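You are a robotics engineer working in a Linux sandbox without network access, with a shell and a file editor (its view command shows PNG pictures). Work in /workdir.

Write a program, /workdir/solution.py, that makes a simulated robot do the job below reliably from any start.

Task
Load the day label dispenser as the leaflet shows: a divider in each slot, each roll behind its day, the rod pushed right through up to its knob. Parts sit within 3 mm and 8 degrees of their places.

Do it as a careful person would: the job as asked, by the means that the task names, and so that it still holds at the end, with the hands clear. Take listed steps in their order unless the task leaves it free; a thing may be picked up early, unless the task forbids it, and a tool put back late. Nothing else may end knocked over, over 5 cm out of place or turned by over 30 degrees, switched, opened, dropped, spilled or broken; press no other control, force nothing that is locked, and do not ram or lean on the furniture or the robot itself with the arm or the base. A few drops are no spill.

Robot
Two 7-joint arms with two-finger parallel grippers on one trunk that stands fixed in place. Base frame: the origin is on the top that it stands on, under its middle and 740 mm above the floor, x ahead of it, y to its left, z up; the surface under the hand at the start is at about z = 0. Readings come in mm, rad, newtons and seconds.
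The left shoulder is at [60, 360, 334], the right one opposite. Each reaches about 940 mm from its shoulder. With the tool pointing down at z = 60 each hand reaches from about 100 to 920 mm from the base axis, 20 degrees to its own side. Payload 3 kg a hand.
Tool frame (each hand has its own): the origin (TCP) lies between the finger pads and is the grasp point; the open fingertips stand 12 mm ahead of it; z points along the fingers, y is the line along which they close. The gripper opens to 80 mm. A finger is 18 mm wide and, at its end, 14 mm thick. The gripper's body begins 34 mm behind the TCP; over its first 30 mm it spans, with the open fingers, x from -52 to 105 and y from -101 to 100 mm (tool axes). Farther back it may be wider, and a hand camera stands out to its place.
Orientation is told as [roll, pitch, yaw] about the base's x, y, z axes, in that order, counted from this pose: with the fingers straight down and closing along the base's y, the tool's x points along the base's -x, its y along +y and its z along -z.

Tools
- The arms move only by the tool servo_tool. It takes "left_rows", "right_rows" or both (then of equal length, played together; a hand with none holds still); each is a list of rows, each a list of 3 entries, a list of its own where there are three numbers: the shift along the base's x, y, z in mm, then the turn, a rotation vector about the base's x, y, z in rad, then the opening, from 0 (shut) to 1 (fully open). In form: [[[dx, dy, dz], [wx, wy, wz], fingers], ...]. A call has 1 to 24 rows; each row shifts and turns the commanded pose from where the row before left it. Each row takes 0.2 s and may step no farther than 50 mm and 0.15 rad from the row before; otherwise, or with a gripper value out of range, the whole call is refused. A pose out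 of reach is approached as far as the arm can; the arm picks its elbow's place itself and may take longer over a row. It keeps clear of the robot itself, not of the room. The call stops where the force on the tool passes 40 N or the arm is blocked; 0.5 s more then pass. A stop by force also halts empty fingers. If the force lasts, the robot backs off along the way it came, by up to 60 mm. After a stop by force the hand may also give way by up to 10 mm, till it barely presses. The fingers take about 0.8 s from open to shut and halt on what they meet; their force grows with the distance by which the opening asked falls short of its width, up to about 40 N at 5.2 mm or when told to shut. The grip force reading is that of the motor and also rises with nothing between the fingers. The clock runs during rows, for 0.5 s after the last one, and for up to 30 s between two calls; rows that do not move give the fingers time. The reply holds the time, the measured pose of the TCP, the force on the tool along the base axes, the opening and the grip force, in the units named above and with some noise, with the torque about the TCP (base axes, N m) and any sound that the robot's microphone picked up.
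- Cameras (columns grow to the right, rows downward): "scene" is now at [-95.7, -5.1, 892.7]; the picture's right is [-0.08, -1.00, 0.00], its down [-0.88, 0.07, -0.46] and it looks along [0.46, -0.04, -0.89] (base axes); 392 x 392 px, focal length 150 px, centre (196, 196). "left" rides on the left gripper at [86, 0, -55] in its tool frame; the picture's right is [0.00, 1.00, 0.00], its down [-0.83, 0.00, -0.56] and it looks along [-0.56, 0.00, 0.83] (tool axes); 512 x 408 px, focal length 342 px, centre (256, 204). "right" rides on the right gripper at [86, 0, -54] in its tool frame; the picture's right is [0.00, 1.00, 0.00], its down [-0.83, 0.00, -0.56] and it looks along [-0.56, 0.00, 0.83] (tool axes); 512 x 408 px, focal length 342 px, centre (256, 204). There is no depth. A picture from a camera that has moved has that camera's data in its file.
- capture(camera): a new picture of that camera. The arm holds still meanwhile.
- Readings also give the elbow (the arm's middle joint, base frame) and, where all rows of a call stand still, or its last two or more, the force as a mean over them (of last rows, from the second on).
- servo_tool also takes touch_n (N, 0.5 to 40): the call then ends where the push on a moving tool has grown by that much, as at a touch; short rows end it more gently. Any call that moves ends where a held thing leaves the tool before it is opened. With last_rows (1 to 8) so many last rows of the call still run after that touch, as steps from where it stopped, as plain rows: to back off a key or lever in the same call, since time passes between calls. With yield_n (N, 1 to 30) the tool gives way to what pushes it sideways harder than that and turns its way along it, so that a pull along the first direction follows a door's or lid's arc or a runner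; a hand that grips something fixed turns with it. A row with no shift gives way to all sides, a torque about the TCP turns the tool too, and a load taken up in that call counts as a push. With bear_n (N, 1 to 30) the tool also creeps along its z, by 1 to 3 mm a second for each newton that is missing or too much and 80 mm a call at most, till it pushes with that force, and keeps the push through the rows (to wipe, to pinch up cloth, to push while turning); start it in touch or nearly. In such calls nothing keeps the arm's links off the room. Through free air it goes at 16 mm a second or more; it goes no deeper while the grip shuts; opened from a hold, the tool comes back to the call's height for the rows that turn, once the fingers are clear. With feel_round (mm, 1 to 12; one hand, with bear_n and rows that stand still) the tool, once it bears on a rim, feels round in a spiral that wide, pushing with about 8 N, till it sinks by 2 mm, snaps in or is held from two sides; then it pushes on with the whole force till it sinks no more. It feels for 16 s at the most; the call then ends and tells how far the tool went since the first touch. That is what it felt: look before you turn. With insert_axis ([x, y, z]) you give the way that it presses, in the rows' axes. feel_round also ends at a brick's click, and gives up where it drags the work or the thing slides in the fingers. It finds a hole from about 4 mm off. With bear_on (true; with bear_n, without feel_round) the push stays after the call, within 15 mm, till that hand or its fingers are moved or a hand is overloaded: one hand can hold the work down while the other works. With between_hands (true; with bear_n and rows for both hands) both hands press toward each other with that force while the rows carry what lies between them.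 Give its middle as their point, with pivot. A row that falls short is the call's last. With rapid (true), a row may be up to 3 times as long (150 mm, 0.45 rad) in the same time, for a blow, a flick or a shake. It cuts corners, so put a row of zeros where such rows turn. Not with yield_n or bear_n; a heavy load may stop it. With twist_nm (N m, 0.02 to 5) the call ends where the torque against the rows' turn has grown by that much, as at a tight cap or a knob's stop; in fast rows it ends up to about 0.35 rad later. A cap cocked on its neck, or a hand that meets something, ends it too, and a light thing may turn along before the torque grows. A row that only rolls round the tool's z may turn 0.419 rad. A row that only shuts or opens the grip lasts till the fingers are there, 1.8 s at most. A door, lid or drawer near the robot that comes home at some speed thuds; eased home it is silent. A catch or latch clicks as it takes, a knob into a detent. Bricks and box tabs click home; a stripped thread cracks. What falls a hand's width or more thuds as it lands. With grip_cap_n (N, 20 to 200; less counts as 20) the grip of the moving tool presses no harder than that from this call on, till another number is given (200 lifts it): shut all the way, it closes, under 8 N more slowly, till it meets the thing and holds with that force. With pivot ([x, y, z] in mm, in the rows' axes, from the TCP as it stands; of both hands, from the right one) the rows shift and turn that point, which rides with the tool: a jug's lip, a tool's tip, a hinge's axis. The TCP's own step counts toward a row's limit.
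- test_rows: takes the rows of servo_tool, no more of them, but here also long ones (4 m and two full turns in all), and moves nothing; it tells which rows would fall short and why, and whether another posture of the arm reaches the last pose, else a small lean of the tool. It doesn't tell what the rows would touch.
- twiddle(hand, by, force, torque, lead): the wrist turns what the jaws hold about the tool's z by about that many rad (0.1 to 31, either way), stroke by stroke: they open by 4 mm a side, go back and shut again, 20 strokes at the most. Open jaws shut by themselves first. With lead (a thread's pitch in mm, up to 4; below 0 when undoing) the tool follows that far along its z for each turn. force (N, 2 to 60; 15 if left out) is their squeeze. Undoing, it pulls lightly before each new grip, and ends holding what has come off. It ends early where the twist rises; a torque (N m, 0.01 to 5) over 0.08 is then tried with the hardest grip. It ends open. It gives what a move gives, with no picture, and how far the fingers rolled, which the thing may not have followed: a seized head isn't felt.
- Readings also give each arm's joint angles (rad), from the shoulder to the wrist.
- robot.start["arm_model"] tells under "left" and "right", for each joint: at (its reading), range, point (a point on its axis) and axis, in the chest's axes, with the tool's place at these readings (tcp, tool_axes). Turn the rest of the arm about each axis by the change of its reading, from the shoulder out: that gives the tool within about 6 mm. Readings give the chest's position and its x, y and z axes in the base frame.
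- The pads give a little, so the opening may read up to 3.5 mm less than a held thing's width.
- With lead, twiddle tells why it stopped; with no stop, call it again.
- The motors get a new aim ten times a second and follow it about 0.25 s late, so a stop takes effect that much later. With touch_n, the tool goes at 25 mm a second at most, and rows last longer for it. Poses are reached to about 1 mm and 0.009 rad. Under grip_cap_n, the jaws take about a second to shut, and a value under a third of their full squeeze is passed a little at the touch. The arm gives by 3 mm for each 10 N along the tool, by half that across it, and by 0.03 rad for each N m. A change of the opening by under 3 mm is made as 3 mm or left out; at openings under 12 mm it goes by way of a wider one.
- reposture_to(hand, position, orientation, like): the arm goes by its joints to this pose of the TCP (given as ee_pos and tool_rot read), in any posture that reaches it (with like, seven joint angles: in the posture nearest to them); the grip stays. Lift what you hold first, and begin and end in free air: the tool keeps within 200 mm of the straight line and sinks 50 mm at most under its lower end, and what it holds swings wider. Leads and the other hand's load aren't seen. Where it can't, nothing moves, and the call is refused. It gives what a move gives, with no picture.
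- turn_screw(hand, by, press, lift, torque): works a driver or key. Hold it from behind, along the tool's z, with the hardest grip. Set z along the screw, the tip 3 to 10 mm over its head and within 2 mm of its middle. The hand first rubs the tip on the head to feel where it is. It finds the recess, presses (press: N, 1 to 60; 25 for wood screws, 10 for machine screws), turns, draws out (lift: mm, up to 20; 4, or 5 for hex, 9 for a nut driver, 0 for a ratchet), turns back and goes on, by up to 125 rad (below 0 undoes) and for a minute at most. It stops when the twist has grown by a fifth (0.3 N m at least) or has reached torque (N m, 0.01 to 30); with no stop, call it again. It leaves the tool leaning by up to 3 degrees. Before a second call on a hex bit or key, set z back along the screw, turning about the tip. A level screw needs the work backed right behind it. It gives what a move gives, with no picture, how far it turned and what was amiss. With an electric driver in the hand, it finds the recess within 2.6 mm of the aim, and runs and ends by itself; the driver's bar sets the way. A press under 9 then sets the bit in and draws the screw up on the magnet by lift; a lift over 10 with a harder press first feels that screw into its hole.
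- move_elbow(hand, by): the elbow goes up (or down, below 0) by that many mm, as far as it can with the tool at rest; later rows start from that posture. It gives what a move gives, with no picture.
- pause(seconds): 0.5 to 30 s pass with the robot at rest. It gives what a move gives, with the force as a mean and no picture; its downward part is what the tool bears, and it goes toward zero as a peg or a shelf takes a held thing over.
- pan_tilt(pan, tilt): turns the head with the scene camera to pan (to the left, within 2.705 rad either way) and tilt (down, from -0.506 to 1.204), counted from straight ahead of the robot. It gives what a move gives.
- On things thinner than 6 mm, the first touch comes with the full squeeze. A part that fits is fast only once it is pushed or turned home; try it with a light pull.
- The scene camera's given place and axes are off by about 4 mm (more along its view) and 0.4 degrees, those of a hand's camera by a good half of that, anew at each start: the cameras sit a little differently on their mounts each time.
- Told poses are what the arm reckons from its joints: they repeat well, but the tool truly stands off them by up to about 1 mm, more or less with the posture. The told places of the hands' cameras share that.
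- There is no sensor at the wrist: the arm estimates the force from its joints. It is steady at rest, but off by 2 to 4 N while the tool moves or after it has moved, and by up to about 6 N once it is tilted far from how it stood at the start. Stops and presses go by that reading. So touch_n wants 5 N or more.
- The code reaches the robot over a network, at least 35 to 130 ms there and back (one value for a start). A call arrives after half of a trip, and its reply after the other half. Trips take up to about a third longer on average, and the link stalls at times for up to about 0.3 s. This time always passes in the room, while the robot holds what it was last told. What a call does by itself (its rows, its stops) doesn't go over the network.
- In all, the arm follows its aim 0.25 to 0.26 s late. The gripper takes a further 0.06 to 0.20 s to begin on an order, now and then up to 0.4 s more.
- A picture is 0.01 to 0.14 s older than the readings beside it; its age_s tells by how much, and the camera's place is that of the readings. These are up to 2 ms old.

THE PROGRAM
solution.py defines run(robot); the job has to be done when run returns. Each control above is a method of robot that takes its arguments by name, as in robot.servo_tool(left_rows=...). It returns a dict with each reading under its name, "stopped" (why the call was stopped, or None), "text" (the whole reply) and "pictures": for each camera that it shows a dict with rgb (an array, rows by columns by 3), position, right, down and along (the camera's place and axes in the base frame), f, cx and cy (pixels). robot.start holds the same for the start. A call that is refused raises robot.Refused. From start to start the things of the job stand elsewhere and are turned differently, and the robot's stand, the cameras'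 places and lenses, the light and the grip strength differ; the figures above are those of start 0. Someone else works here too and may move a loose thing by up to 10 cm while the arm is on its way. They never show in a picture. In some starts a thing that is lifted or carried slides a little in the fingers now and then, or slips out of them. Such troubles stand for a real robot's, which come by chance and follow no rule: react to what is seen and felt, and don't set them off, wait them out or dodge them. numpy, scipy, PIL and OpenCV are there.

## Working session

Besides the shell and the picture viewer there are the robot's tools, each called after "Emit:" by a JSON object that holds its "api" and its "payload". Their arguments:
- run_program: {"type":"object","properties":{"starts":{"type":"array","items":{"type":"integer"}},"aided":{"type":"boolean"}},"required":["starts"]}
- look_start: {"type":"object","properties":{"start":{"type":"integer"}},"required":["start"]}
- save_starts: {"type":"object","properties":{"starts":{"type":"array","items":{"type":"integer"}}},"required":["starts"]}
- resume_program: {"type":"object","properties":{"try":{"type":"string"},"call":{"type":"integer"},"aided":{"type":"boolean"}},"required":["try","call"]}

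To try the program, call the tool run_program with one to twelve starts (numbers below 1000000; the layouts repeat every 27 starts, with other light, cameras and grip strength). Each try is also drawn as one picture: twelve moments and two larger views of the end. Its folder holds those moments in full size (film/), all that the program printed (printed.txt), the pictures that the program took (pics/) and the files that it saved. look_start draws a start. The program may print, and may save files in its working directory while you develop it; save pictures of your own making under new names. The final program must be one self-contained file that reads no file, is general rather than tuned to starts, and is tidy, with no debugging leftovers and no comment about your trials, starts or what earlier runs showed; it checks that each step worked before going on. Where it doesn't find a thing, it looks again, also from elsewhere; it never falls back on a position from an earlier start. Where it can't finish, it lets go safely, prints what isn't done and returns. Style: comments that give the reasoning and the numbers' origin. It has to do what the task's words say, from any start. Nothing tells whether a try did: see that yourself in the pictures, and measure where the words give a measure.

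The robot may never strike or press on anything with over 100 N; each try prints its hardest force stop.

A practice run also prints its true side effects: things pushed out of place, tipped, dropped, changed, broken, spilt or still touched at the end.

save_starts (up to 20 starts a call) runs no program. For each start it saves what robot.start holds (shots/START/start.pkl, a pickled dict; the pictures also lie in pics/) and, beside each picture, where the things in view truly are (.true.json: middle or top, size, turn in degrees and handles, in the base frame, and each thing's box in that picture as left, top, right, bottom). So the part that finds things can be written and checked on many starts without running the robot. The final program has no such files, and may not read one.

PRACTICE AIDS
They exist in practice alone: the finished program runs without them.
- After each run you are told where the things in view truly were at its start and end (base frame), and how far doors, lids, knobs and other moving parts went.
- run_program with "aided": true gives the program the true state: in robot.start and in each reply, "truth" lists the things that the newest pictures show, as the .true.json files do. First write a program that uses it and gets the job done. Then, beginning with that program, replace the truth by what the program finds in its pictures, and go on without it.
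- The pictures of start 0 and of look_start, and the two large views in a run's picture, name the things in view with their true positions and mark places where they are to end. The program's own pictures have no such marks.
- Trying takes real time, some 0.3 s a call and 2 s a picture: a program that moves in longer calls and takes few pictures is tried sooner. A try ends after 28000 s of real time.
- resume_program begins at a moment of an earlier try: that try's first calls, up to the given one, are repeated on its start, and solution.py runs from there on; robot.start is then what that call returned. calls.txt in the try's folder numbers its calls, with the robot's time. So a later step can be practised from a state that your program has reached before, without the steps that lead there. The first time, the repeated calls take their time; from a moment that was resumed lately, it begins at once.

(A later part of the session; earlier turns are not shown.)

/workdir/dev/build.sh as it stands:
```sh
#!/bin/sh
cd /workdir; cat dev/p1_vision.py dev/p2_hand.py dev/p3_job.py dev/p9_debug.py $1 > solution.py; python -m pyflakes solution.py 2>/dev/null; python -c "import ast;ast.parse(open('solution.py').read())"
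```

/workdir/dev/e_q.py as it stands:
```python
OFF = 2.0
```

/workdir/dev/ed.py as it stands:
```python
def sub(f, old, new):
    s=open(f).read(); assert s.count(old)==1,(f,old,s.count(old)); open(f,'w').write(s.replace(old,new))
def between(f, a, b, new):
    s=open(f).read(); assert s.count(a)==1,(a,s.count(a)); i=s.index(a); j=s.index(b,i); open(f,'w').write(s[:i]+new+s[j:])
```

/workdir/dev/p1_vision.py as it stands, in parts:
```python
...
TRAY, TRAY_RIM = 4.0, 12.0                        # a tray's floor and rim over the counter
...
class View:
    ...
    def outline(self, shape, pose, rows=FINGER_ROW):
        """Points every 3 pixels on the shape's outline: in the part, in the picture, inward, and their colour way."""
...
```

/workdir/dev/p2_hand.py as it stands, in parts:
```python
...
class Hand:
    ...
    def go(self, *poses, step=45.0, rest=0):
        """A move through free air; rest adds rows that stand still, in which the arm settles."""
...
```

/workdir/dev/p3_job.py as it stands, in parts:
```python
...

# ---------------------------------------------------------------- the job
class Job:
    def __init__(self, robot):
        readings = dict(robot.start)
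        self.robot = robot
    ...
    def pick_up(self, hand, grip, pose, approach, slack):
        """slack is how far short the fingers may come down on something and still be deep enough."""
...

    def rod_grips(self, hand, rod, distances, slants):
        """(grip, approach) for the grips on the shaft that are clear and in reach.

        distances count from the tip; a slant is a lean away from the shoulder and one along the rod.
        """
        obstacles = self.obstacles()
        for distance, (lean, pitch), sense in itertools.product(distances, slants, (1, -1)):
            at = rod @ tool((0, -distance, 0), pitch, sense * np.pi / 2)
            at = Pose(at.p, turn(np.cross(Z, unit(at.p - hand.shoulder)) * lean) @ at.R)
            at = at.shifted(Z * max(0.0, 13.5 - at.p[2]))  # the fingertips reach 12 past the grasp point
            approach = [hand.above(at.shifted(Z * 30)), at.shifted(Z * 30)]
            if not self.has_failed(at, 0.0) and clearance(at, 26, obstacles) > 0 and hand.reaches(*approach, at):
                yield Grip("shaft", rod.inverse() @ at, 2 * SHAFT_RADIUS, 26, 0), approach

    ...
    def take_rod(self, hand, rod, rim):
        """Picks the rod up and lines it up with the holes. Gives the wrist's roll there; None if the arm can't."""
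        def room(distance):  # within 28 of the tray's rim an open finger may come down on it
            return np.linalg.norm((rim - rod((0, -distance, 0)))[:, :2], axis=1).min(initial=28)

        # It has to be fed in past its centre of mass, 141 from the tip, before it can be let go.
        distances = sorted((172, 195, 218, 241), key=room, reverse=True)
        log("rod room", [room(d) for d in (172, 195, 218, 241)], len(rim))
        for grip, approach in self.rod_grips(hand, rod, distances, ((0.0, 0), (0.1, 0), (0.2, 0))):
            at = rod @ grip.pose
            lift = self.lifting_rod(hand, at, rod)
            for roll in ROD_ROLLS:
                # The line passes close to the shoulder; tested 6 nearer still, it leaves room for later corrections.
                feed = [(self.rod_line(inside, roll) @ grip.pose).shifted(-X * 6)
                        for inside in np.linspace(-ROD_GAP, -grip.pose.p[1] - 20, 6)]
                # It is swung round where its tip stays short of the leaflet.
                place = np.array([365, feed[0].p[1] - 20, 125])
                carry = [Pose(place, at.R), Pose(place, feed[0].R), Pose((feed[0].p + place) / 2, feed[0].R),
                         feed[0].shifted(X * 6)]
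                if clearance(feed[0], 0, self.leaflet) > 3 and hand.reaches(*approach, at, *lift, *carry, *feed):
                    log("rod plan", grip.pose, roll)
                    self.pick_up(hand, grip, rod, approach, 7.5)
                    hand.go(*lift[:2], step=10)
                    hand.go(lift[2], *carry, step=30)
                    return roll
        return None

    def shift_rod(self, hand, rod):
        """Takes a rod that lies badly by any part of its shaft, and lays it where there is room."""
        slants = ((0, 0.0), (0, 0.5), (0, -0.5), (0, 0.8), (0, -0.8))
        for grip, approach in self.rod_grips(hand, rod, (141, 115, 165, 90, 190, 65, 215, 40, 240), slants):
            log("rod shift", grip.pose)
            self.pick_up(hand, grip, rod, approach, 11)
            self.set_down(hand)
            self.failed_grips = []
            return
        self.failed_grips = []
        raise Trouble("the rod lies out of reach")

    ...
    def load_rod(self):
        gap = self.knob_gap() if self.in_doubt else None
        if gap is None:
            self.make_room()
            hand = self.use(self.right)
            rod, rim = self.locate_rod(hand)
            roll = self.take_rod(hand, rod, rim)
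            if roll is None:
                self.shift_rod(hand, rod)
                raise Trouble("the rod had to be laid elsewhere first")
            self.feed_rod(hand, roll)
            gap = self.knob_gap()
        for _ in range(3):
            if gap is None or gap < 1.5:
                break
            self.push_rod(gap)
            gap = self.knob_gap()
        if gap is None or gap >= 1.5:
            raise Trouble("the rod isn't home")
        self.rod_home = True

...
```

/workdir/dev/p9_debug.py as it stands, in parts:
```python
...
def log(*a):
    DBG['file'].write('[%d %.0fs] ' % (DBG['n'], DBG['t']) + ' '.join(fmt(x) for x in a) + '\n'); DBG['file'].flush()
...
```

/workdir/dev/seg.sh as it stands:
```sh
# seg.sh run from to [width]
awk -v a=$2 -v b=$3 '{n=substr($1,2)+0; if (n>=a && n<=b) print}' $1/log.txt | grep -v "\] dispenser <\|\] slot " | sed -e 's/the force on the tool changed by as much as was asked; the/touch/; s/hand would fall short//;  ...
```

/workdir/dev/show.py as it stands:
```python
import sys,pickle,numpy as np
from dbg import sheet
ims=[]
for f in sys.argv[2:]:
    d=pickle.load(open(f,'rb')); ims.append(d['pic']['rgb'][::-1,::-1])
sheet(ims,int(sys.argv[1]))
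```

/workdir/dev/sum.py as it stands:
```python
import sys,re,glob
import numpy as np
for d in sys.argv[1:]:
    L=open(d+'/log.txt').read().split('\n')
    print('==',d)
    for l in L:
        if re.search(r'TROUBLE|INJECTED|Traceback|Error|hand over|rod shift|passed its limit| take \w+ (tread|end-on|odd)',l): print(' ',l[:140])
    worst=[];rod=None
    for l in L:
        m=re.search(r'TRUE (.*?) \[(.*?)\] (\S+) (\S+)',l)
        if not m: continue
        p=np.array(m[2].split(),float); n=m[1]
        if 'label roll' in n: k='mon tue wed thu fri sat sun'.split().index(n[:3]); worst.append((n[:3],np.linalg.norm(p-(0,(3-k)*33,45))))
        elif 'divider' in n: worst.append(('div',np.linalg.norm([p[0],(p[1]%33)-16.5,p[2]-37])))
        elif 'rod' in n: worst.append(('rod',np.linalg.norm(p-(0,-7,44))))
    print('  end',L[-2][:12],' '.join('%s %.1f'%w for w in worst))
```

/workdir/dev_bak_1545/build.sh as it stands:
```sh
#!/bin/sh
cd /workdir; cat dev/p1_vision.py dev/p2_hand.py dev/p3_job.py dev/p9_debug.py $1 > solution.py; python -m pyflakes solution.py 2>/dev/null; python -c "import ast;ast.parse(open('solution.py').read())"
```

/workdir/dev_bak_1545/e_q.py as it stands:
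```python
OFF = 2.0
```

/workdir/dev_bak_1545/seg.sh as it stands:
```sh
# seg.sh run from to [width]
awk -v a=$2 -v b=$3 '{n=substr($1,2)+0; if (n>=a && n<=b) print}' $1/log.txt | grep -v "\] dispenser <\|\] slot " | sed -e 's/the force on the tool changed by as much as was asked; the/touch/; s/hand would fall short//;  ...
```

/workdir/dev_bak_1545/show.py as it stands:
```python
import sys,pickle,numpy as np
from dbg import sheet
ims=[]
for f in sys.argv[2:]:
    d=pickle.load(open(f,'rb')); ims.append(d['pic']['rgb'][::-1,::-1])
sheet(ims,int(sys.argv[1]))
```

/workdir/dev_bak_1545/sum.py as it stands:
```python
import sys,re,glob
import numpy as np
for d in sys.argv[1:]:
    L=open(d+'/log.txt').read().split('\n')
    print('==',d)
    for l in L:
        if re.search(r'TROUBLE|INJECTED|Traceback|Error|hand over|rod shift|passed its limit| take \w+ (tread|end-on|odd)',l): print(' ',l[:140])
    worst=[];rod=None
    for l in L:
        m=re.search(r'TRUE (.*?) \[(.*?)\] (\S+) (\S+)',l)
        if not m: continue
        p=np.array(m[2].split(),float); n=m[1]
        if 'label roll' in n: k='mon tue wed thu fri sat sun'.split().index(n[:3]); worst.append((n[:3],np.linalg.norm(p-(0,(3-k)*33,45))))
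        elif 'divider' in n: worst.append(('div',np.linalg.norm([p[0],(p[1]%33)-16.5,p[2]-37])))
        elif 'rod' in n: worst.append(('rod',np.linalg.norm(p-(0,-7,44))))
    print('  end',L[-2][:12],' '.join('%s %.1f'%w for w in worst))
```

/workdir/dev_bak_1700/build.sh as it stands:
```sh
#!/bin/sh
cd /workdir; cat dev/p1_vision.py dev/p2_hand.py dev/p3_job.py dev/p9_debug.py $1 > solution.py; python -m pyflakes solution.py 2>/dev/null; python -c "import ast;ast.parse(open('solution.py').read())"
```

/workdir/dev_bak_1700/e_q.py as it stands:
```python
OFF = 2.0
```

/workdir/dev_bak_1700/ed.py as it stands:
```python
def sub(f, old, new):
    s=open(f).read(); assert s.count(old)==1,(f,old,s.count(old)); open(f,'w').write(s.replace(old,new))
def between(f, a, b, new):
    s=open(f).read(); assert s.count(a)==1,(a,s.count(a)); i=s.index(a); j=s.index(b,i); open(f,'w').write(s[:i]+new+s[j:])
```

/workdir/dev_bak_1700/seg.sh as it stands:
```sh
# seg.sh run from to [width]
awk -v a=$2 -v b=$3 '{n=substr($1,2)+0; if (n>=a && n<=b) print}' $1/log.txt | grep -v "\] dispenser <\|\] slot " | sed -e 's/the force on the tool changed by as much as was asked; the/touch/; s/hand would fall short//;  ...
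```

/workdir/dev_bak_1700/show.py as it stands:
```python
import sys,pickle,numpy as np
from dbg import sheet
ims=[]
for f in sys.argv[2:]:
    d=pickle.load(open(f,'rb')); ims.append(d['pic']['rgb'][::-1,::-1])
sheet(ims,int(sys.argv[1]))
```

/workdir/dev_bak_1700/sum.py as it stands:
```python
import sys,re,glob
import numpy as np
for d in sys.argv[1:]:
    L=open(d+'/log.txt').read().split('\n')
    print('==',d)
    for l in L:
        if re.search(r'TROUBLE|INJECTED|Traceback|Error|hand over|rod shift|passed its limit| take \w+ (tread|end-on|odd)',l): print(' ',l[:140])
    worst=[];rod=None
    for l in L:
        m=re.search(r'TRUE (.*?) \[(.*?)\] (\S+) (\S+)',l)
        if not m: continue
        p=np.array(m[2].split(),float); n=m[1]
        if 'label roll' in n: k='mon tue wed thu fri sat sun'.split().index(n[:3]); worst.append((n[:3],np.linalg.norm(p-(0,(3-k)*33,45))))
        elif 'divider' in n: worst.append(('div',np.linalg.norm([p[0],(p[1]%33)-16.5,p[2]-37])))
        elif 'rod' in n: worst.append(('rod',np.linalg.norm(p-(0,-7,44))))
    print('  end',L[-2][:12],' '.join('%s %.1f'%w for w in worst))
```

Emit:
{"api": "run_program", "payload": {"starts": [45,47,41,46,60,33], "aided": true}}

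```text
start 45: the program ran to its end; ended at 479 s after 423 calls; force stops 0; side effects: none; picture: runs/054_start45/film.png
truly, at the start (base frame, mm): day label dispenser middle [358.0, -74.0, 33.0], turned -88.0 degrees; monday label roll middle [357.0, 198.0, 31.0], turned -90.0 degrees; tuesday label roll middle [232.0, 186.0, 31.0], turned -90.0 degrees; wednesday label roll middle [234.0, 313.0, 31.0], turned -18.0 degrees; thursday label roll middle [357.0, 136.0, 31.0], turned -90.0 degrees; friday label roll middle [232.0, 244.0, 31.0], turned -90.0 degrees; saturday label roll middle [357.0, 260.0, 31.0], turned -90.0 degrees; sunday label roll middle [232.0, 128.0, 31.0], turned -90.0 degrees; roll divider middle [232.0, -345.0, 36.0], turned -90.0 degrees; roll divider middle [232.0, -395.0, 36.0], turned -90.0 degrees; dispenser rod middle [339.0, -518.0, 17.0], turned 160.0 degrees; day label leaflet middle [597.0, -90.0, 133.0], turned -90.0 degrees; black divider tray middle [327.0, -395.0, 10.0], turned -90.0 degrees; white roll tray middle [327.0, 215.0, 6.0], turned -90.0 degrees
truly, at the end (base frame, mm): day label dispenser middle [358.0, -74.0, 33.0], turned -88.0 degrees; monday label roll middle [363.0, 25.0, 45.0], turned -88.0 degrees; tuesday label roll middle [363.0, -7.0, 45.0], turned -89.0 degrees; wednesday label roll middle [366.0, -40.0, 45.0], turned -88.0 degrees; thursday label roll middle [366.0, -74.0, 45.0], turned -89.0 degrees; friday label roll middle [366.0, -107.0, 45.0], turned -88.0 degrees; saturday label roll middle [367.0, -140.0, 45.0], turned -89.0 degrees; sunday label roll middle [368.0, -172.0, 45.0], turned -88.0 degrees; roll divider middle [367.0, -90.0, 37.0], turned -88.0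 degrees; roll divider middle [367.0, -123.0, 37.0], turned -88.0 degrees; roll divider middle [365.0, -57.0, 37.0], turned -88.0 degrees; roll divider middle [368.0, -156.0, 37.0], turned -88.0 degrees; dispenser rod middle [367.0, -81.0, 44.0], turned -88.0 degrees; black divider tray middle [327.0, -395.0, 10.0], turned -90.0 degrees; white roll tray middle [327.0, 215.0, 6.0], turned -90.0 degrees

start 47: the program ran to its end; ended at 619 s after 569 calls; force stops 1, the hardest at 40 N; side effects: none; picture: runs/054_start47/film.png
truly, at the start (base frame, mm): day label dispenser middle [355.0, -89.0, 33.0], turned -107.0 degrees; monday label roll middle [357.0, 198.0, 31.0], turned -90.0 degrees; tuesday label roll middle [232.0, 186.0, 31.0], turned -90.0 degrees; wednesday label roll middle [232.0, 302.0, 31.0], turned -90.0 degrees; thursday label roll middle [357.0, 136.0, 31.0], turned -90.0 degrees; friday label roll middle [232.0, 244.0, 31.0], turned -90.0 degrees; saturday label roll middle [357.0, 260.0, 31.0], turned -90.0 degrees; sunday label roll middle [232.0, 128.0, 31.0], turned -90.0 degrees; roll divider middle [232.0, -295.0, 36.0], turned -90.0 degrees; roll divider middle [232.0, -345.0, 36.0], turned -90.0 degrees; roll divider middle [232.0, -395.0, 36.0], turned -90.0 degrees; roll divider middle [347.0, -295.0, 36.0], turned -90.0 degrees; roll divider middle [347.0, -345.0, 36.0], turned -90.0 degrees; roll divider middle [347.0, -395.0, 36.0], turned -90.0 degrees; dispenser rod middle [336.0, -532.0, 17.0], turned -162.0 degrees; day label leaflet middle [597.0, -90.0, 133.0], turned -90.0 degrees
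truly, at the end (base frame, mm): day label dispenser middle [355.0, -89.0, 33.0], turned -107.0 degrees; monday label roll middle [391.0, 4.0, 45.0], turned -107.0 degrees; tuesday label roll middle [382.0, -28.0, 45.0], turned -106.0 degrees; wednesday label roll middle [372.0, -59.0, 45.0], turned -107.0 degrees; thursday label roll middle [362.0, -90.0, 45.0], turned -107.0 degrees; friday label roll middle [353.0, -122.0, 45.0], turned -106.0 degrees; saturday label roll middle [345.0, -154.0, 45.0], turned -107.0 degrees; sunday label roll middle [334.0, -185.0, 45.0], turned -106.0 degrees; roll divider middle [369.0, -76.0, 37.0], turned -107.0 degrees; roll divider middle [340.0, -170.0, 37.0], turned -107.0 degrees; roll divider middle [359.0, -107.0, 37.0], turned -107.0 degrees; roll divider middle [350.0, -138.0, 37.0], turned -107.0 degrees; dispenser rod middle [361.0, -98.0, 44.0], turned -106.0 degrees; black divider tray middle [321.0, -392.0, 10.0], turned -88.0 degrees; white roll tray middle [327.0, 215.0, 6.0], turned -90.0 degrees

start 41: the program ran to its end; ended at 513 s after 446 calls; force stops 0; side effects: none; picture: runs/054_start41/film.png
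truly, at the start (base frame, mm): day label dispenser middle [330.0, -98.0, 33.0], turned -82.0 degrees; monday label roll middle [357.0, 198.0, 31.0], turned -90.0 degrees; tuesday label roll middle [232.0, 186.0, 31.0], turned -90.0 degrees; wednesday label roll middle [232.0, 302.0, 31.0], turned -90.0 degrees; thursday label roll middle [357.0, 136.0, 31.0], turned -90.0 degrees; friday label roll middle [232.0, 244.0, 31.0], turned -90.0 degrees; saturday label roll middle [357.0, 260.0, 31.0], turned -90.0 degrees; sunday label roll middle [232.0, 128.0, 31.0], turned -90.0 degrees; roll divider middle [232.0, -295.0, 36.0], turned -90.0 degrees; roll divider middle [232.0, -345.0, 36.0], turned -90.0 degrees; roll divider middle [347.0, -295.0, 36.0], turned -90.0 degrees; roll divider middle [347.0, -345.0, 36.0], turned -90.0 degrees; roll divider middle [347.0, -395.0, 36.0], turned -90.0 degrees; dispenser rod middle [243.0, -517.0, 17.0], turned 15.0 degrees; day label leaflet middle [597.0, -90.0, 133.0], turned -90.0 degrees; black divider tray middle [327.0, -395.0, 10.0], turned -90.0 degrees
truly, at the end (base frame, mm): day label dispenser middle [330.0, -97.0, 33.0], turned -82.0 degrees; monday label roll middle [324.0, 2.0, 45.0], turned -82.0 degrees; tuesday label roll middle [329.0, -31.0, 45.0], turned -82.0 degrees; wednesday label roll middle [332.0, -63.0, 45.0], turned -82.0 degrees; thursday label roll middle [337.0, -95.0, 45.0], turned -82.0 degrees; friday label roll middle [343.0, -128.0, 45.0], turned -82.0 degrees; saturday label roll middle [348.0, -162.0, 45.0], turned -82.0 degrees; sunday label roll middle [352.0, -194.0, 45.0], turned -82.0 degrees; roll divider middle [335.0, -80.0, 37.0], turned -82.0 degrees; roll divider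 middle [345.0, -145.0, 37.0], turned -82.0 degrees; roll divider middle [340.0, -112.0, 37.0], turned -82.0 degrees; roll divider middle [350.0, -178.0, 37.0], turned -82.0 degrees; dispenser rod middle [339.0, -103.0, 44.0], turned -82.0 degrees; black divider tray middle [327.0, -395.0, 10.0], turned -90.0 degrees; white roll tray middle [327.0, 215.0, 6.0], turned -90.0 degrees

start 46: the program ran to its end; ended at 539 s after 459 calls; force stops 0; side effects: none; picture: runs/054_start46/film.png
truly, at the start (base frame, mm): day label dispenser middle [367.0, 11.0, 33.0], turned -101.0 degrees; monday label roll middle [357.0, 298.0, 31.0], turned -90.0 degrees; tuesday label roll middle [232.0, 286.0, 31.0], turned -90.0 degrees; wednesday label roll middle [232.0, 402.0, 31.0], turned -90.0 degrees; thursday label roll middle [357.0, 236.0, 31.0], turned -90.0 degrees; friday label roll middle [232.0, 344.0, 31.0], turned -90.0 degrees; saturday label roll middle [357.0, 360.0, 31.0], turned -90.0 degrees; sunday label roll middle [232.0, 228.0, 31.0], turned -90.0 degrees; roll divider middle [232.0, -195.0, 36.0], turned -90.0 degrees; roll divider middle [232.0, -245.0, 36.0], turned -90.0 degrees; roll divider middle [232.0, -295.0, 36.0], turned -90.0 degrees; roll divider middle [347.0, -195.0, 36.0], turned -90.0 degrees; roll divider middle [347.0, -245.0, 36.0], turned -90.0 degrees; roll divider middle [347.0, -295.0, 36.0], turned -90.0 degrees; dispenser rod middle [320.0, -413.0, 14.0], turned -164.0 degrees; day label leaflet middle [597.0, 10.0, 133.0], turned -90.0 degrees
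truly, at the end (base frame, mm): day label dispenser middle [367.0, 11.0, 33.0], turned -101.0 degrees; monday label roll middle [395.0, 107.0, 45.0], turned -102.0 degrees; tuesday label roll middle [388.0, 74.0, 45.0], turned -101.0 degrees; wednesday label roll middle [382.0, 42.0, 45.0], turned -101.0 degrees; thursday label roll middle [376.0, 10.0, 45.0], turned -101.0 degrees; friday label roll middle [370.0, -23.0, 45.0], turned -102.0 degrees; saturday label roll middle [363.0, -55.0, 45.0], turned -101.0 degrees; sunday label roll middle [357.0, -88.0, 45.0], turned -101.0 degrees; roll divider middle [372.0, -7.0, 37.0], turned -101.0 degrees; roll divider middle [365.0, -39.0, 37.0], turned -102.0 degrees; roll divider middle [378.0, 26.0, 37.0], turned -101.0 degrees; roll divider middle [359.0, -71.0, 37.0], turned -102.0 degrees; dispenser rod middle [374.0, 3.0, 44.0], turned -101.0 degrees; white roll tray middle [327.0, 315.0, 6.0], turned -90.0 degrees; black divider tray middle [334.0, -302.0, 10.0], turned -84.0 degrees

start 60: the program ran to its end; ended at 519 s after 445 calls; force stops 0; side effects: none; picture: runs/054_start60/film.png
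truly, at the start (base frame, mm): day label dispenser middle [291.0, -86.0, 33.0], turned -105.0 degrees; monday label roll middle [357.0, 198.0, 31.0], turned -90.0 degrees; tuesday label roll middle [232.0, 186.0, 31.0], turned -90.0 degrees; wednesday label roll middle [232.0, 302.0, 31.0], turned -90.0 degrees; thursday label roll middle [357.0, 136.0, 31.0], turned -90.0 degrees; friday label roll middle [232.0, 244.0, 31.0], turned -90.0 degrees; saturday label roll middle [357.0, 260.0, 31.0], turned -90.0 degrees; sunday label roll middle [232.0, 128.0, 31.0], turned -90.0 degrees; roll divider middle [232.0, -295.0, 36.0], turned -90.0 degrees; roll divider middle [232.0, -345.0, 36.0], turned -90.0 degrees; roll divider middle [232.0, -395.0, 36.0], turned -90.0 degrees; roll divider middle [347.0, -295.0, 36.0], turned -90.0 degrees; roll divider middle [347.0, -345.0, 36.0], turned -90.0 degrees; roll divider middle [347.0, -395.0, 36.0], turned -90.0 degrees; dispenser rod middle [327.0, -470.0, 18.0], turned 180.0 degrees; day label leaflet middle [598.0, -75.0, 133.0], turned -90.0 degrees
truly, at the end (base frame, mm): day label dispenser middle [280.0, -84.0, 33.0], turned -100.0 degrees; monday label roll middle [305.0, 11.0, 45.0], turned -101.0 degrees; tuesday label roll middle [300.0, -21.0, 45.0], turned -101.0 degrees; wednesday label roll middle [295.0, -54.0, 45.0], turned -101.0 degrees; thursday label roll middle [290.0, -86.0, 45.0], turned -100.0 degrees; friday label roll middle [284.0, -118.0, 45.0], turned -100.0 degrees; saturday label roll middle [278.0, -151.0, 45.0], turned -100.0 degrees; sunday label roll middle [271.0, -182.0, 45.0], turned -100.0 degrees; roll divider middle [285.0, -102.0, 37.0], turned -100.0 degrees; roll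 divider middle [274.0, -167.0, 37.0], turned -100.0 degrees; roll divider middle [291.0, -70.0, 37.0], turned -100.0 degrees; roll divider middle [279.0, -134.0, 37.0], turned -100.0 degrees; dispenser rod middle [287.0, -93.0, 44.0], turned -100.0 degrees; black divider tray middle [327.0, -397.0, 10.0], turned -90.0 degrees; white roll tray middle [327.0, 215.0, 6.0], turned -90.0 degrees

start 33: the program ran to its end; ended at 551 s after 487 calls; force stops 0; side effects: none; picture: runs/054_start33/film.png
truly, at the start (base frame, mm): day label dispenser middle [291.0, -86.0, 33.0], turned -105.0 degrees; monday label roll middle [357.0, 198.0, 31.0], turned -90.0 degrees; tuesday label roll middle [232.0, 186.0, 31.0], turned -90.0 degrees; wednesday label roll middle [232.0, 302.0, 31.0], turned -90.0 degrees; thursday label roll middle [357.0, 136.0, 31.0], turned -90.0 degrees; friday label roll middle [232.0, 244.0, 31.0], turned -90.0 degrees; saturday label roll middle [357.0, 260.0, 31.0], turned -90.0 degrees; sunday label roll middle [232.0, 128.0, 31.0], turned -90.0 degrees; roll divider middle [232.0, -295.0, 36.0], turned -90.0 degrees; roll divider middle [232.0, -345.0, 36.0], turned -90.0 degrees; roll divider middle [232.0, -395.0, 36.0], turned -90.0 degrees; roll divider middle [347.0, -395.0, 36.0], turned -90.0 degrees; dispenser rod middle [327.0, -470.0, 18.0], turned -180.0 degrees; day label leaflet middle [598.0, -75.0, 133.0], turned -90.0 degrees; black divider tray middle [327.0, -395.0, 10.0], turned -90.0 degrees; white roll tray middle [327.0, 215.0, 6.0], turned -90.0 degrees
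truly, at the end (base frame, mm): day label dispenser middle [277.0, -84.0, 33.0], turned -99.0 degrees; monday label roll middle [301.0, 12.0, 45.0], turned -99.0 degrees; tuesday label roll middle [296.0, -21.0, 45.0], turned -99.0 degrees; wednesday label roll middle [292.0, -53.0, 45.0], turned -100.0 degrees; thursday label roll middle [284.0, -86.0, 45.0], turned -99.0 degrees; friday label roll middle [282.0, -119.0, 45.0], turned -99.0 degrees; saturday label roll middle [276.0, -152.0, 45.0], turned -99.0 degrees; sunday label roll middle [271.0, -184.0, 45.0], turned -99.0 degrees; roll divider middle [288.0, -69.0, 37.0], turned -99.0 degrees; roll divider middle [273.0, -167.0, 37.0], turned -99.0 degrees; roll divider middle [283.0, -102.0, 37.0], turned -99.0 degrees; roll divider middle [278.0, -134.0, 37.0], turned -99.0 degrees; dispenser rod middle [285.0, -92.0, 44.0], turned -99.0 degrees; black divider tray middle [327.0, -394.0, 10.0], turned -90.0 degrees; white roll tray middle [327.0, 215.0, 6.0], turned -90.0 degrees
```

```bash
cd /workdir; python dev/sum.py runs/054_*/ 2>&1 | head -80; grep -h "rod room" runs/054_*/log.txt; grep -n "take left" runs/054_start45/log.txt | cut -c1-150; sh dev/seg.sh runs/054_start47 355 520 200 | grep -v " test " | head -90
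```

```text
== runs/054_start33/
  [257 287s] TROUBLE the part slipped out of the fingers
  end [487 551s]   mon 0.4 tue 0.9 wed 1.5 thu 1.6 fri 2.1 sat 1.7 sun 1.4 div 0.7 div 0.0 div 0.5 div 1.0 div 0.4 div 0.4 rod 0.8
== runs/054_start41/
  [348 408s] TROUBLE the fingers missed the part
  end [446 513s]   mon 0.7 tue 0.6 wed 1.8 thu 1.6 fri 0.5 sat 0.9 sun 0.2 div 0.1 div 1.3 div 0.3 div 0.6 div 0.8 div 0.5 rod 0.4
== runs/054_start45/
  end [423 479s]   mon 0.2 tue 1.4 wed 1.0 thu 0.6 fri 1.7 sat 1.8 sun 2.0 div 0.2 div 1.2 div 0.3 div 0.9 div 1.4 rod 0.4
== runs/054_start46/
  [381 442s] TROUBLE the fingers missed the part
  end [459 539s]   mon 0.9 tue 0.2 wed 0.4 thu 0.9 fri 0.9 sat 0.4 sun 0.6 div 0.4 div 0.3 div 0.9 div 0.2 div 0.7 div 0.9 rod 0.5
== runs/054_start47/
  [225 252s] TROUBLE the part slipped out of the fingers
  [318 345s] TROUBLE the part slipped out of the fingers
  [391 422s] TROUBLE the fingers missed the part
  [412 442s] TROUBLE the fingers missed the part
  [429 456s]    ! ['stopped in row 6 (right hand): the force on the tool passed its limit at 40 N (the reading'] [-0.7, 0.3, -0.5] [285.2, -54
  [432 460s] TROUBLE the fingers missed the part
  [452 477s] TROUBLE the fingers missed the part
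  [465 486s] rod shift <[   0. -141.    0.] [ 127.28 -127.28    0.  ]>
  [470 494s] TROUBLE the part slipped out of the fingers
  end [569 619s]   mon 1.4 tue 0.5 wed 1.2 thu 1.9 fri 1.2 sat 1.3 sun 1.2 div 0.6 div 1.1 div 1.1 div 0.6 div 0.8 div 1.6 rod 0.1
== runs/054_start60/
  end [445 519s]   mon 1.2 tue 0.6 wed 1.4 thu 1.7 fri 1.3 sat 1.2 sun 0.9 div 0.8 div 0.6 div 0.3 div 0.3 div 0.8 div 0.8 rod 0.6
[382 415s] rod room [np.float64(28.0), np.float64(28.0), np.float64(28.0), np.float64(28.0)] 3120
[340 395s] rod room [np.float64(24.537213132975516), np.float64(28.0), np.float64(28.0), np.float64(28.0)] 3120
[362 423s] rod room [np.float64(24.776148149452013), np.float64(28.0), np.float64(28.0), np.float64(28.0)] 2760
[349 375s] rod room [np.float64(26.705485708834672), np.float64(28.0), np.float64(28.0), np.float64(28.0)] 2640
[374 431s] rod room [np.float64(28.0), np.float64(28.0), np.float64(27.423284253449452), np.float64(23.941944213760195)] 2640
[394 452s] rod room [np.float64(28.0), np.float64(28.0), np.float64(28.0), np.float64(28.0)] 2400
[384 412s] rod room [np.float64(0.7419369466490591), np.float64(6.679472133415492), np.float64(16.29934903525905), np.float64(25.95866647128451)] 2640
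[404 432s] rod room [np.float64(2.0655564334127794), np.float64(9.637481104404618), np.float64(18.597199752283924), np.float64(27.571022857054807)] 2280
[424 451s] rod room [np.float64(2.2324537332280276), np.float64(9.657413042319012), np.float64(18.74763034206932), np.float64(27.80629888192188)] 2520
[444 468s] rod room [np.float64(3.843262941827766), np.float64(11.83687735717451), np.float64(20.319770521157054), np.float64(28.0)] 2400
[464 486s] rod room [np.float64(1.7450243270408534), np.float64(8.077783071202433), np.float64(17.44328300476081), np.float64(26.84947823515951)] 2520
[483 504s] rod room [np.float64(28.0), np.float64(28.0), np.float64(28.0), np.float64(28.0)] 3000
[353 398s] rod room [np.float64(28.0), np.float64(28.0), np.float64(28.0), np.float64(28.0)] 2880
75:[173 200s] take left faces <[372.5  198.59  49.78] [   0.08 -143.94    0.03]> 7.33
85:[197 223s] take left faces <[247.27 186.14  50.77] [   0.01 -143.94    0.  ]> 6.27
103:[229 248s] take left faces <[240.64 330.52  43.7 ] [  70.68 -106.73   29.13]> 16.08
114:[253 276s] take left faces <[372.22 136.47  50.73] [   0.25 -143.94    0.08]> 18.86
125:[277 300s] take left faces <[247.26 243.95  50.18] [   0.11 -143.94    0.03]> 31.74
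135:[301 324s] take left faces <[372.07 260.33  50.72] [   0.09 -143.94    0.03]> 43.72
145:[325 348s] take left faces <[247.32 127.79  51.56] [   0.1  -143.94    0.03]> 31.02
[359 385s] inspect Sunday roll <[232.38 128.34 30.91] [0. 0. 0.21]> 0.94
[360 385s] take left faces <[246.51 128.39 50.31] [ 0.26 -143.94 0.09]> 43.31
[362 389s] felt 0.00
[363 391s] closed 25.80
[368 395s] held <[-0.85 0.22 2.13] [0. 0. 0.]> 0.68
[368 395s] print 0.90 0.48
[370 398s] roll in 6 0.00 0.00
[374 402s] bay 6 <[1.81 0.58 0. ] [0. 0. 0.48]> 0.67 -1.00 True
[374 402s] room -45.32
[379 408s] rod guess <[ 469.72 -484.83 18. ] [ 0. -0. -72.]> 4.87
[382 409s] off right [-1.4 0.9 -1.4] [-0. 0.002 -0.007]
[384 412s] rod <[ 470.03 -484.79 24.25] [ 2.13 -1.55 -71.32]> 5.48 0.76
[384 412s] rod room [np.float64(0.7419369466490591), np.float64(6.679472133415492), np.float64(16.29934903525905), np.float64(25.95866647128451)] 2640
[386 412s] rod plan <[ 0. -241. 0.] [ 127.28 -127.28 0. ]> 0.00
[388 418s] ! ['stopped in row 7 (right hand): touch '] [-0.9, -0.3, 0.5] [243.5, -561.2, 24.0]
[389 419s] ! ['stopped in row 2 (right hand): touch '] [-0.4, 1.2, -0.1] [243.2, -561.2, 24.0]
[389 419s] felt 10.24
[391 422s] PRINT Trouble: the fingers missed the part.
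[391 422s] TROUBLE the fingers missed the part
[396 427s] off right [-0.6 -1.8 -0.8] [ 0. -0.005 -0.003]
[396 427s] room -43.67
[399 430s] rod guess <[ 469.77 -487.22 18. ] [ 0. -0. -72.5]> 5.05
[404 432s] rod <[ 469.89 -485.08 23.81] [ 2.24 -1.62 -71.38]> 5.93 0.73
[404 432s] rod room [np.float64(2.0655564334127794), np.float64(9.637481104404618), np.float64(18.597199752283924), np.float64(27.571022857054807)] 2280
[407 432s] rod plan <[ 0. -218. 0.] [-127.28 127.28 0. ]> 0.20
[409 439s] ! ['stopped in row 7 (right hand): touch '] [0.9, 2.1, 2.4] [264.3, -553.7, 24.4]
[410 440s] ! ['stopped in row 2 (right hand): touch '] [0.2, 2.1, 0.6] [264.4, -554.0, 24.4]
[410 440s] felt 10.47
[412 442s] PRINT Trouble: the fingers missed the part.
[412 442s] TROUBLE the fingers missed the part
[416 446s] room -43.63
[419 448s] rod guess <[ 469.64 -487.25 18. ] [ 0. -0. -72.5]> 5.15
[424 451s] rod <[ 469.4 -485.23 22.85] [ 2.22 -1.61 -71.39]> 5.83 0.74
[424 451s] rod room [np.float64(2.2324537332280276), np.float64(9.657413042319012), np.float64(18.74763034206932), np.float64(27.80629888192188)] 2520
[427 451s] rod plan <[ 0. -195. 0.] [ 127.28 -127.28 0. ]> 0.20
[429 456s] ! ['stopped in row 6 (right hand): the force on the tool passed its limit at 40 N (the reading'] [-0.7, 0.3, -0.5] [285.2, -547.2, 24.1]
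[430 457s] ! ['stopped in row 3 (right hand): touch '] [-0.9, 0.6, 0.2] [285.2, -547.4, 24.2]
[430 457s] felt 10.11
[432 460s] PRINT Trouble: the fingers missed the part.
[432 460s] TROUBLE the fingers missed the part
[436 463s] room -44.17
[439 465s] rod guess <[ 471.69 -486.68 18. ] [ 0. -0. -72.5]> 5.17
[444 468s] rod <[ 469.5 -485.44 24.37] [ 2.31 -1.67 -71.43]> 5.63 0.71
[444 468s] rod room [np.float64(3.843262941827766), np.float64(11.83687735717451), np.float64(20.319770521157054), np.float64(28.0)] 2400
[447 468s] rod plan <[ 0. -172. -0.] [ 127.28 -127.28 -0. ]> 0.20
[449 474s] ! ['stopped in row 6 (right hand): touch '] [-1.2, -0.6, -1.9] [307.6, -541.0, 24.2]
[450 475s] ! ['stopped in row 2 (right hand): touch '] [-1.7, 1.2, -0.6] [307.4, -540.8, 24.3]
[450 475s] felt 8.00
[452 477s] PRINT Trouble: the fingers missed the part.
[452 477s] TROUBLE the fingers missed the part
[456 481s] room -44.12
[459 483s] rod guess <[ 471.31 -486.76 18. ] [ 0. -0. -72.5]> 5.00
[464 486s] rod <[ 468.91 -485.21 22.37] [ 2.26 -1.63 -71.42]> 5.72 0.68
[464 486s] rod room [np.float64(1.7450243270408534), np.float64(8.077783071202433), np.float64(17.44328300476081), np.float64(26.84947823515951)] 2520
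[465 486s] rod shift <[ 0. -141. 0.] [ 127.28 -127.28 0. ]>
[467 491s] felt 0.00
[468 492s] closed 9.90
[470 494s] ! ['stopped in row 4 (right hand): the held thing left the tool; the commanded pose is now the'] [-1.9, -0.8, -3.3] [335.8, -530.7, 73.1]
[470 494s] PRINT Trouble: the part slipped out of the fingers.
[470 494s] TROUBLE the part slipped out of the fingers
[475 499s] room -44.01
[478 501s] rod guess <[ 474.62 -481.65 18. ] [ 0. -0. -56.]> 3.90
[483 504s] rod <[ 474.23 -483.91 20.99] [ 1.51 -0.8 -55.68]> 4.63 0.56
[483 504s] rod room [np.float64(28.0), np.float64(28.0), np.float64(28.0), np.float64(28.0)] 3000
[486 504s] rod plan <[ 0. -172. -0.] [-127.28 127.28 -0. ]> 0.20
[488 509s] felt 0.00
[489 510s] closed 8.80
[494 521s] off left [-1.4 1.5 -0.4] [-0.002 -0.001 0.006]
[497 523s] held rod <[-0.98 -0.01 0.2 ] [ 0.65 -0. -0.13]> <[-1.38 -3.88 -2.76] [-0.83 0. -0.17]> 0.74
[504 529s] held rod <[ 0.6 -0.01 -2.15] [-0.65 -0. 0.13]> <[ 0.3 -0.78 -0.46] [-0.06 -0. -0.07]> 0.71
[507 531s] rod in 0.00 0.48
[510 542s] rod fed 0.00
[517 549s] knob [99.9829 99.6776] 1.17 -236.83 41.41
```

```bash
cd /workdir; sh dev/seg.sh runs/054_start41 335 372 200 | grep -v " test " | head -30; echo;  sh dev/seg.sh runs/054_start46 368 402 200 | grep -v " test " | head -30; cd dev; ls ../runs/054_start41/v3[34]* ../runs/054_start46/v3[67]*; python show.py 2 ../runs/054_start41/v338.pkl ../runs/054_start41/v340.pkl ../runs/054_start46/v372.pkl ../runs/054_start46/v374.pkl
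```

```text
[335 391s] rod guess <[ 105.42 -552.48 18. ] [ 0. 0. 105.]> 5.60
[340 395s] rod <[ 105.26 -554.52 17.66] [ 0.15 0.19 105.35]> 6.81 0.76
[340 395s] rod room [np.float64(24.537213132975516), np.float64(28.0), np.float64(28.0), np.float64(28.0)] 3120
[342 395s] rod plan <[ 0. -195. -0.] [ 127.28 -127.28 0. ]> 0.00
[345 404s] ! ['stopped in row 7 (right hand): touch '] [2.7, 0.1, 0.5] [292.6, -504.2, 24.5]
[346 406s] ! ['stopped in row 2 (right hand): touch '] [1.1, -0.1, 1.1] [292.8, -504.1, 24.4]
[346 406s] felt 7.57
[348 408s] PRINT Trouble: the fingers missed the part.
[348 408s] TROUBLE the fingers missed the part
[354 417s] room -139.03
[357 420s] rod guess <[ 105.67 -553.05 18. ] [ 0. 0. 105.]> 5.74
[362 423s] rod <[ 105.03 -554.23 15.28] [ -0.21 -0.27 105.22]> 6.78 0.78
[362 423s] rod room [np.float64(24.776148149452013), np.float64(28.0), np.float64(28.0), np.float64(28.0)] 2760
[365 423s] rod plan <[ 0. -218. 0.] [127.28 127.28 -0. ]> 0.00
[367 430s] felt 0.00
[368 431s] closed 9.40

[369 428s] rod guess <[ 450.79 -377.07 18. ] [ 0. -0. -74.5]> 6.40
[374 431s] rod <[ 454.9 -377.34 9.74] [ -1.87 1.43 -74.65]> 7.04 0.70
[374 431s] rod room [np.float64(28.0), np.float64(28.0), np.float64(27.423284253449452), np.float64(23.941944213760195)] 2640
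[376 431s] rod plan <[ 0. -172. -0.] [-127.28 127.28 0. ]> 0.00
[378 438s] ! ['stopped in row 7 (right hand): touch '] [-1.2, 0.7, 0.0] [290.3, -423.8, 24.6]
[379 439s] ! ['stopped in row 2 (right hand): touch '] [-0.3, 0.2, 0.8] [290.5, -423.9, 24.5]
[379 439s] felt 8.36
[381 442s] PRINT Trouble: the fingers missed the part.
[381 442s] TROUBLE the fingers missed the part
[386 447s] room -88.64
[389 449s] rod guess <[ 450.6 -377.08 18. ] [ 0. -0. -74.5]> 6.88
[394 452s] rod <[ 454.93 -377.22 10.03] [ -1.77 1.36 -74.66]> 6.98 0.70
[394 452s] rod room [np.float64(28.0), np.float64(28.0), np.float64(28.0), np.float64(28.0)] 2400
[400 452s] rod plan <[ 0. -195. 0.] [ 122.91 -122.63 1.93]> 0.00
[402 458s] felt 0.00
../runs/054_start41/v330.pkl
../runs/054_start41/v335.pkl
../runs/054_start41/v338.pkl
../runs/054_start41/v340.pkl
../runs/054_start46/v364.pkl
../runs/054_start46/v369.pkl
../runs/054_start46/v372.pkl
../runs/054_start46/v374.pkl
```

View /tmp/a.png

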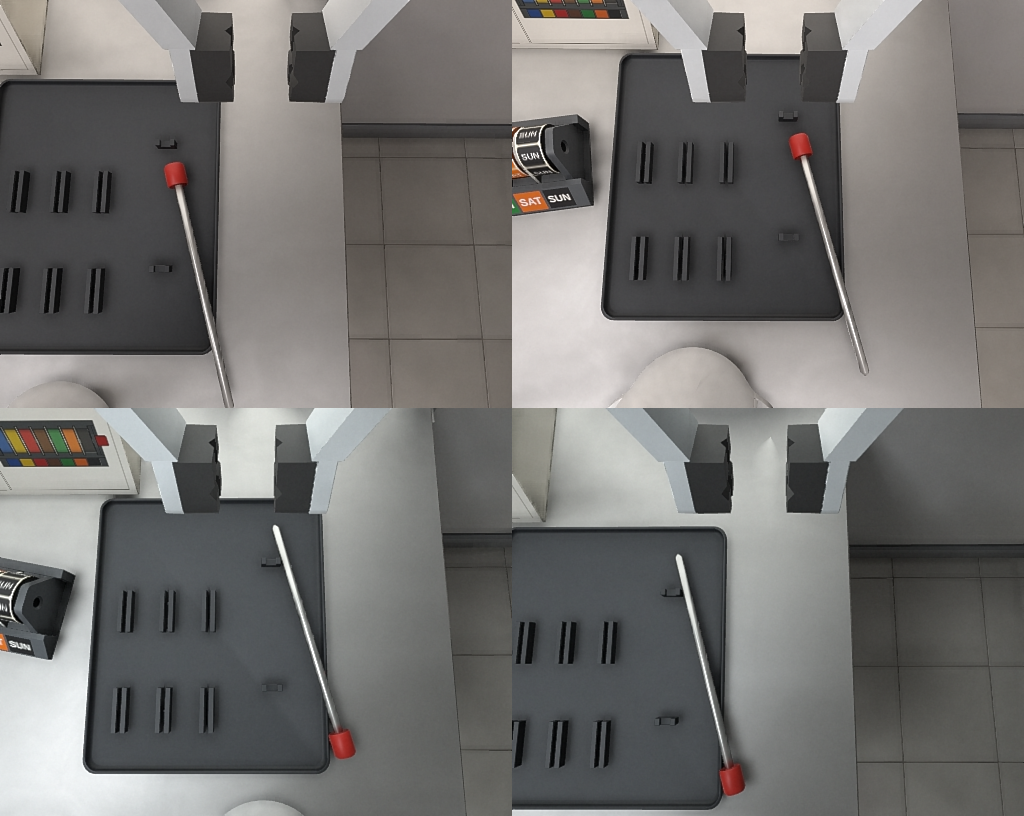

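```bash
cd /workdir/dev; python - <<'E'
from ed import *
sub('p3_job.py','''        def room(distance):  # within 28 of the tray's rim an open finger may come down on it
            return np.linalg.norm((rim - rod((0, -distance, 0)))[:, :2], axis=1).min(initial=28)

        # It has to be fed in past its centre of mass, 141 from the tip, before it can be let go.
        distances = sorted((172, 195, 218, 241), key=room, reverse=True)
        log("rod room", [room(d) for d in (172, 195, 218, 241)], len(rim))
        for grip, approach in self.rod_grips(hand, rod, distances, ((0.0, 0), (0.1, 0), (0.2, 0))):
''','''        # It has to be fed in past its centre of mass, 141 from the tip, before it can be let go.
        distances = [distance for distance in (172, 195, 218, 241) if bite(rod, rim, distance) > 3]
        log("rod bite", np.array([bite(rod, rim, d) for d in (172, 195, 218, 241)]), len(rim))
        for grip, approach in self.rod_grips(hand, rod, rim, distances, ((0.0, 0), (0.1, 0), (0.2, 0))):
''')
sub('p3_job.py','''    def rod_grips(self, hand, rod, distances, slants):
        """(grip, approach) for the grips on the shaft that are clear and in reach.

        distances count from the tip; a slant is a lean away from the shoulder and one along the rod.
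        """
        obstacles = self.obstacles()
''','''    def rod_grips(self, hand, rod, rim, distances, slants):
        """(grip, approach) for the grips on the shaft that are clear and in reach, the shallow ones last.

        distances count from the tip; a slant is a lean away from the shoulder and one along the rod.
        """
        obstacles = self.obstacles()
        distances = sorted(distances, key=lambda distance: -min(bite(rod, rim, distance), 7))
''')
sub('p3_job.py','self.pick_up(hand, grip, rod, approach, 7.5)','self.pick_up(hand, grip, rod, approach, 9)')
sub('p3_job.py','def shift_rod(self, hand, rod):','def shift_rod(self, hand, rod, rim):')
sub('p3_job.py','self.rod_grips(hand, rod, (141, 115,','self.rod_grips(hand, rod, rim, (141, 115,')
sub('p3_job.py','self.shift_rod(hand, rod)','self.shift_rod(hand, rod, rim)')
sub('p3_job.py','''

# ---------------------------------------------------------------- the job
''','''

def bite(rod, rim, distance):
    """How far the fingertips get past the rod's axis at this distance from its tip."""
    point = rod((0, -distance, 0))
    # The open fingers span 27 each way, and the tray's rim reaches 8 in from its outline.
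    return point[2] - (TRAY_RIM if np.any(np.linalg.norm((rim - point)[:, :2], axis=1) < 35) else 1.5)


# ---------------------------------------------------------------- the job
''')
E
cd ..; sh dev/build.sh dev/e_r2.py; cat dev/e_r2.py; grep -n "bay 6" runs/054_start47/log.txt runs/054_start41/log.txt runs/054_start46/log.txt | cut -c1-70
```

```text
OFF = 3.0
def do(self):
    self.slots = [True] * 6; self.bays = [True] * 7
    for hand in self.hands:
        if hand.width < 79: hand.open(OPEN)
    self.use(self.left); self.use(self.right); self.seek_dispenser()
    self.attempt(self.load_rod); self.attempt(self.settle_rolls)
Job.do = do
runs/054_start47/log.txt:159:[374 402s] bay 6 <[1.81 0.58 0.  ] [0.   
runs/054_start47/log.txt:275:[567 614s] bay 6 <[1.67 0.64 0.  ] [0.   
runs/054_start41/log.txt:145:[330 384s] bay 6 <[-0.69  0.38  0.  ] [0.
runs/054_start41/log.txt:221:[444 508s] bay 6 <[2.28 0.28 0.  ] [0.   
runs/054_start46/log.txt:161:[364 421s] bay 6 <[0.92 0.17 0.  ] [ 0.  
runs/054_start46/log.txt:217:[457 535s] bay 6 <[1.02 0.29 0.  ] [ 0.  
```

```bash
cd /workdir; sh dev/build.sh dev/e_q.py; for f in runs/*/log.txt; do if ! grep -q INJECTED $f; then awk -v f=$f '/closed/{w=$NF} /TROUBLE the part slipped/{print f, $1, w}' $f; fi; done | awk '{k=($3<5)?"div":($3<12)?"rod":($3<30)?"roll":"other"; print k, $0}' | sort | cut -c1-80; ls -d runs/*/ | wc -l
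```

```text
div runs/017_start17/log.txt [443 
div runs/017_start17/log.txt [472 
div runs/031_start117/log.txt [381 
div runs/031_start122/log.txt [245 
rod runs/045_start34/log.txt [348 9.00
rod runs/054_start47/log.txt [470 9.90
roll runs/045_start31/log.txt [296 25.80
roll runs/045_start32/log.txt [251 25.60
roll runs/045_start32/log.txt [273 25.60
roll runs/045_start32/log.txt [368 25.60
roll runs/051_start43/log.txt [338 25.70
roll runs/053_start45/log.txt [203 25.80
roll runs/053_start46/log.txt [195 25.80
roll runs/053_start47/log.txt [182 25.80
roll runs/054_start33/log.txt [257 25.60
roll runs/054_start47/log.txt [225 25.80
roll runs/054_start47/log.txt [318 25.80
141
```

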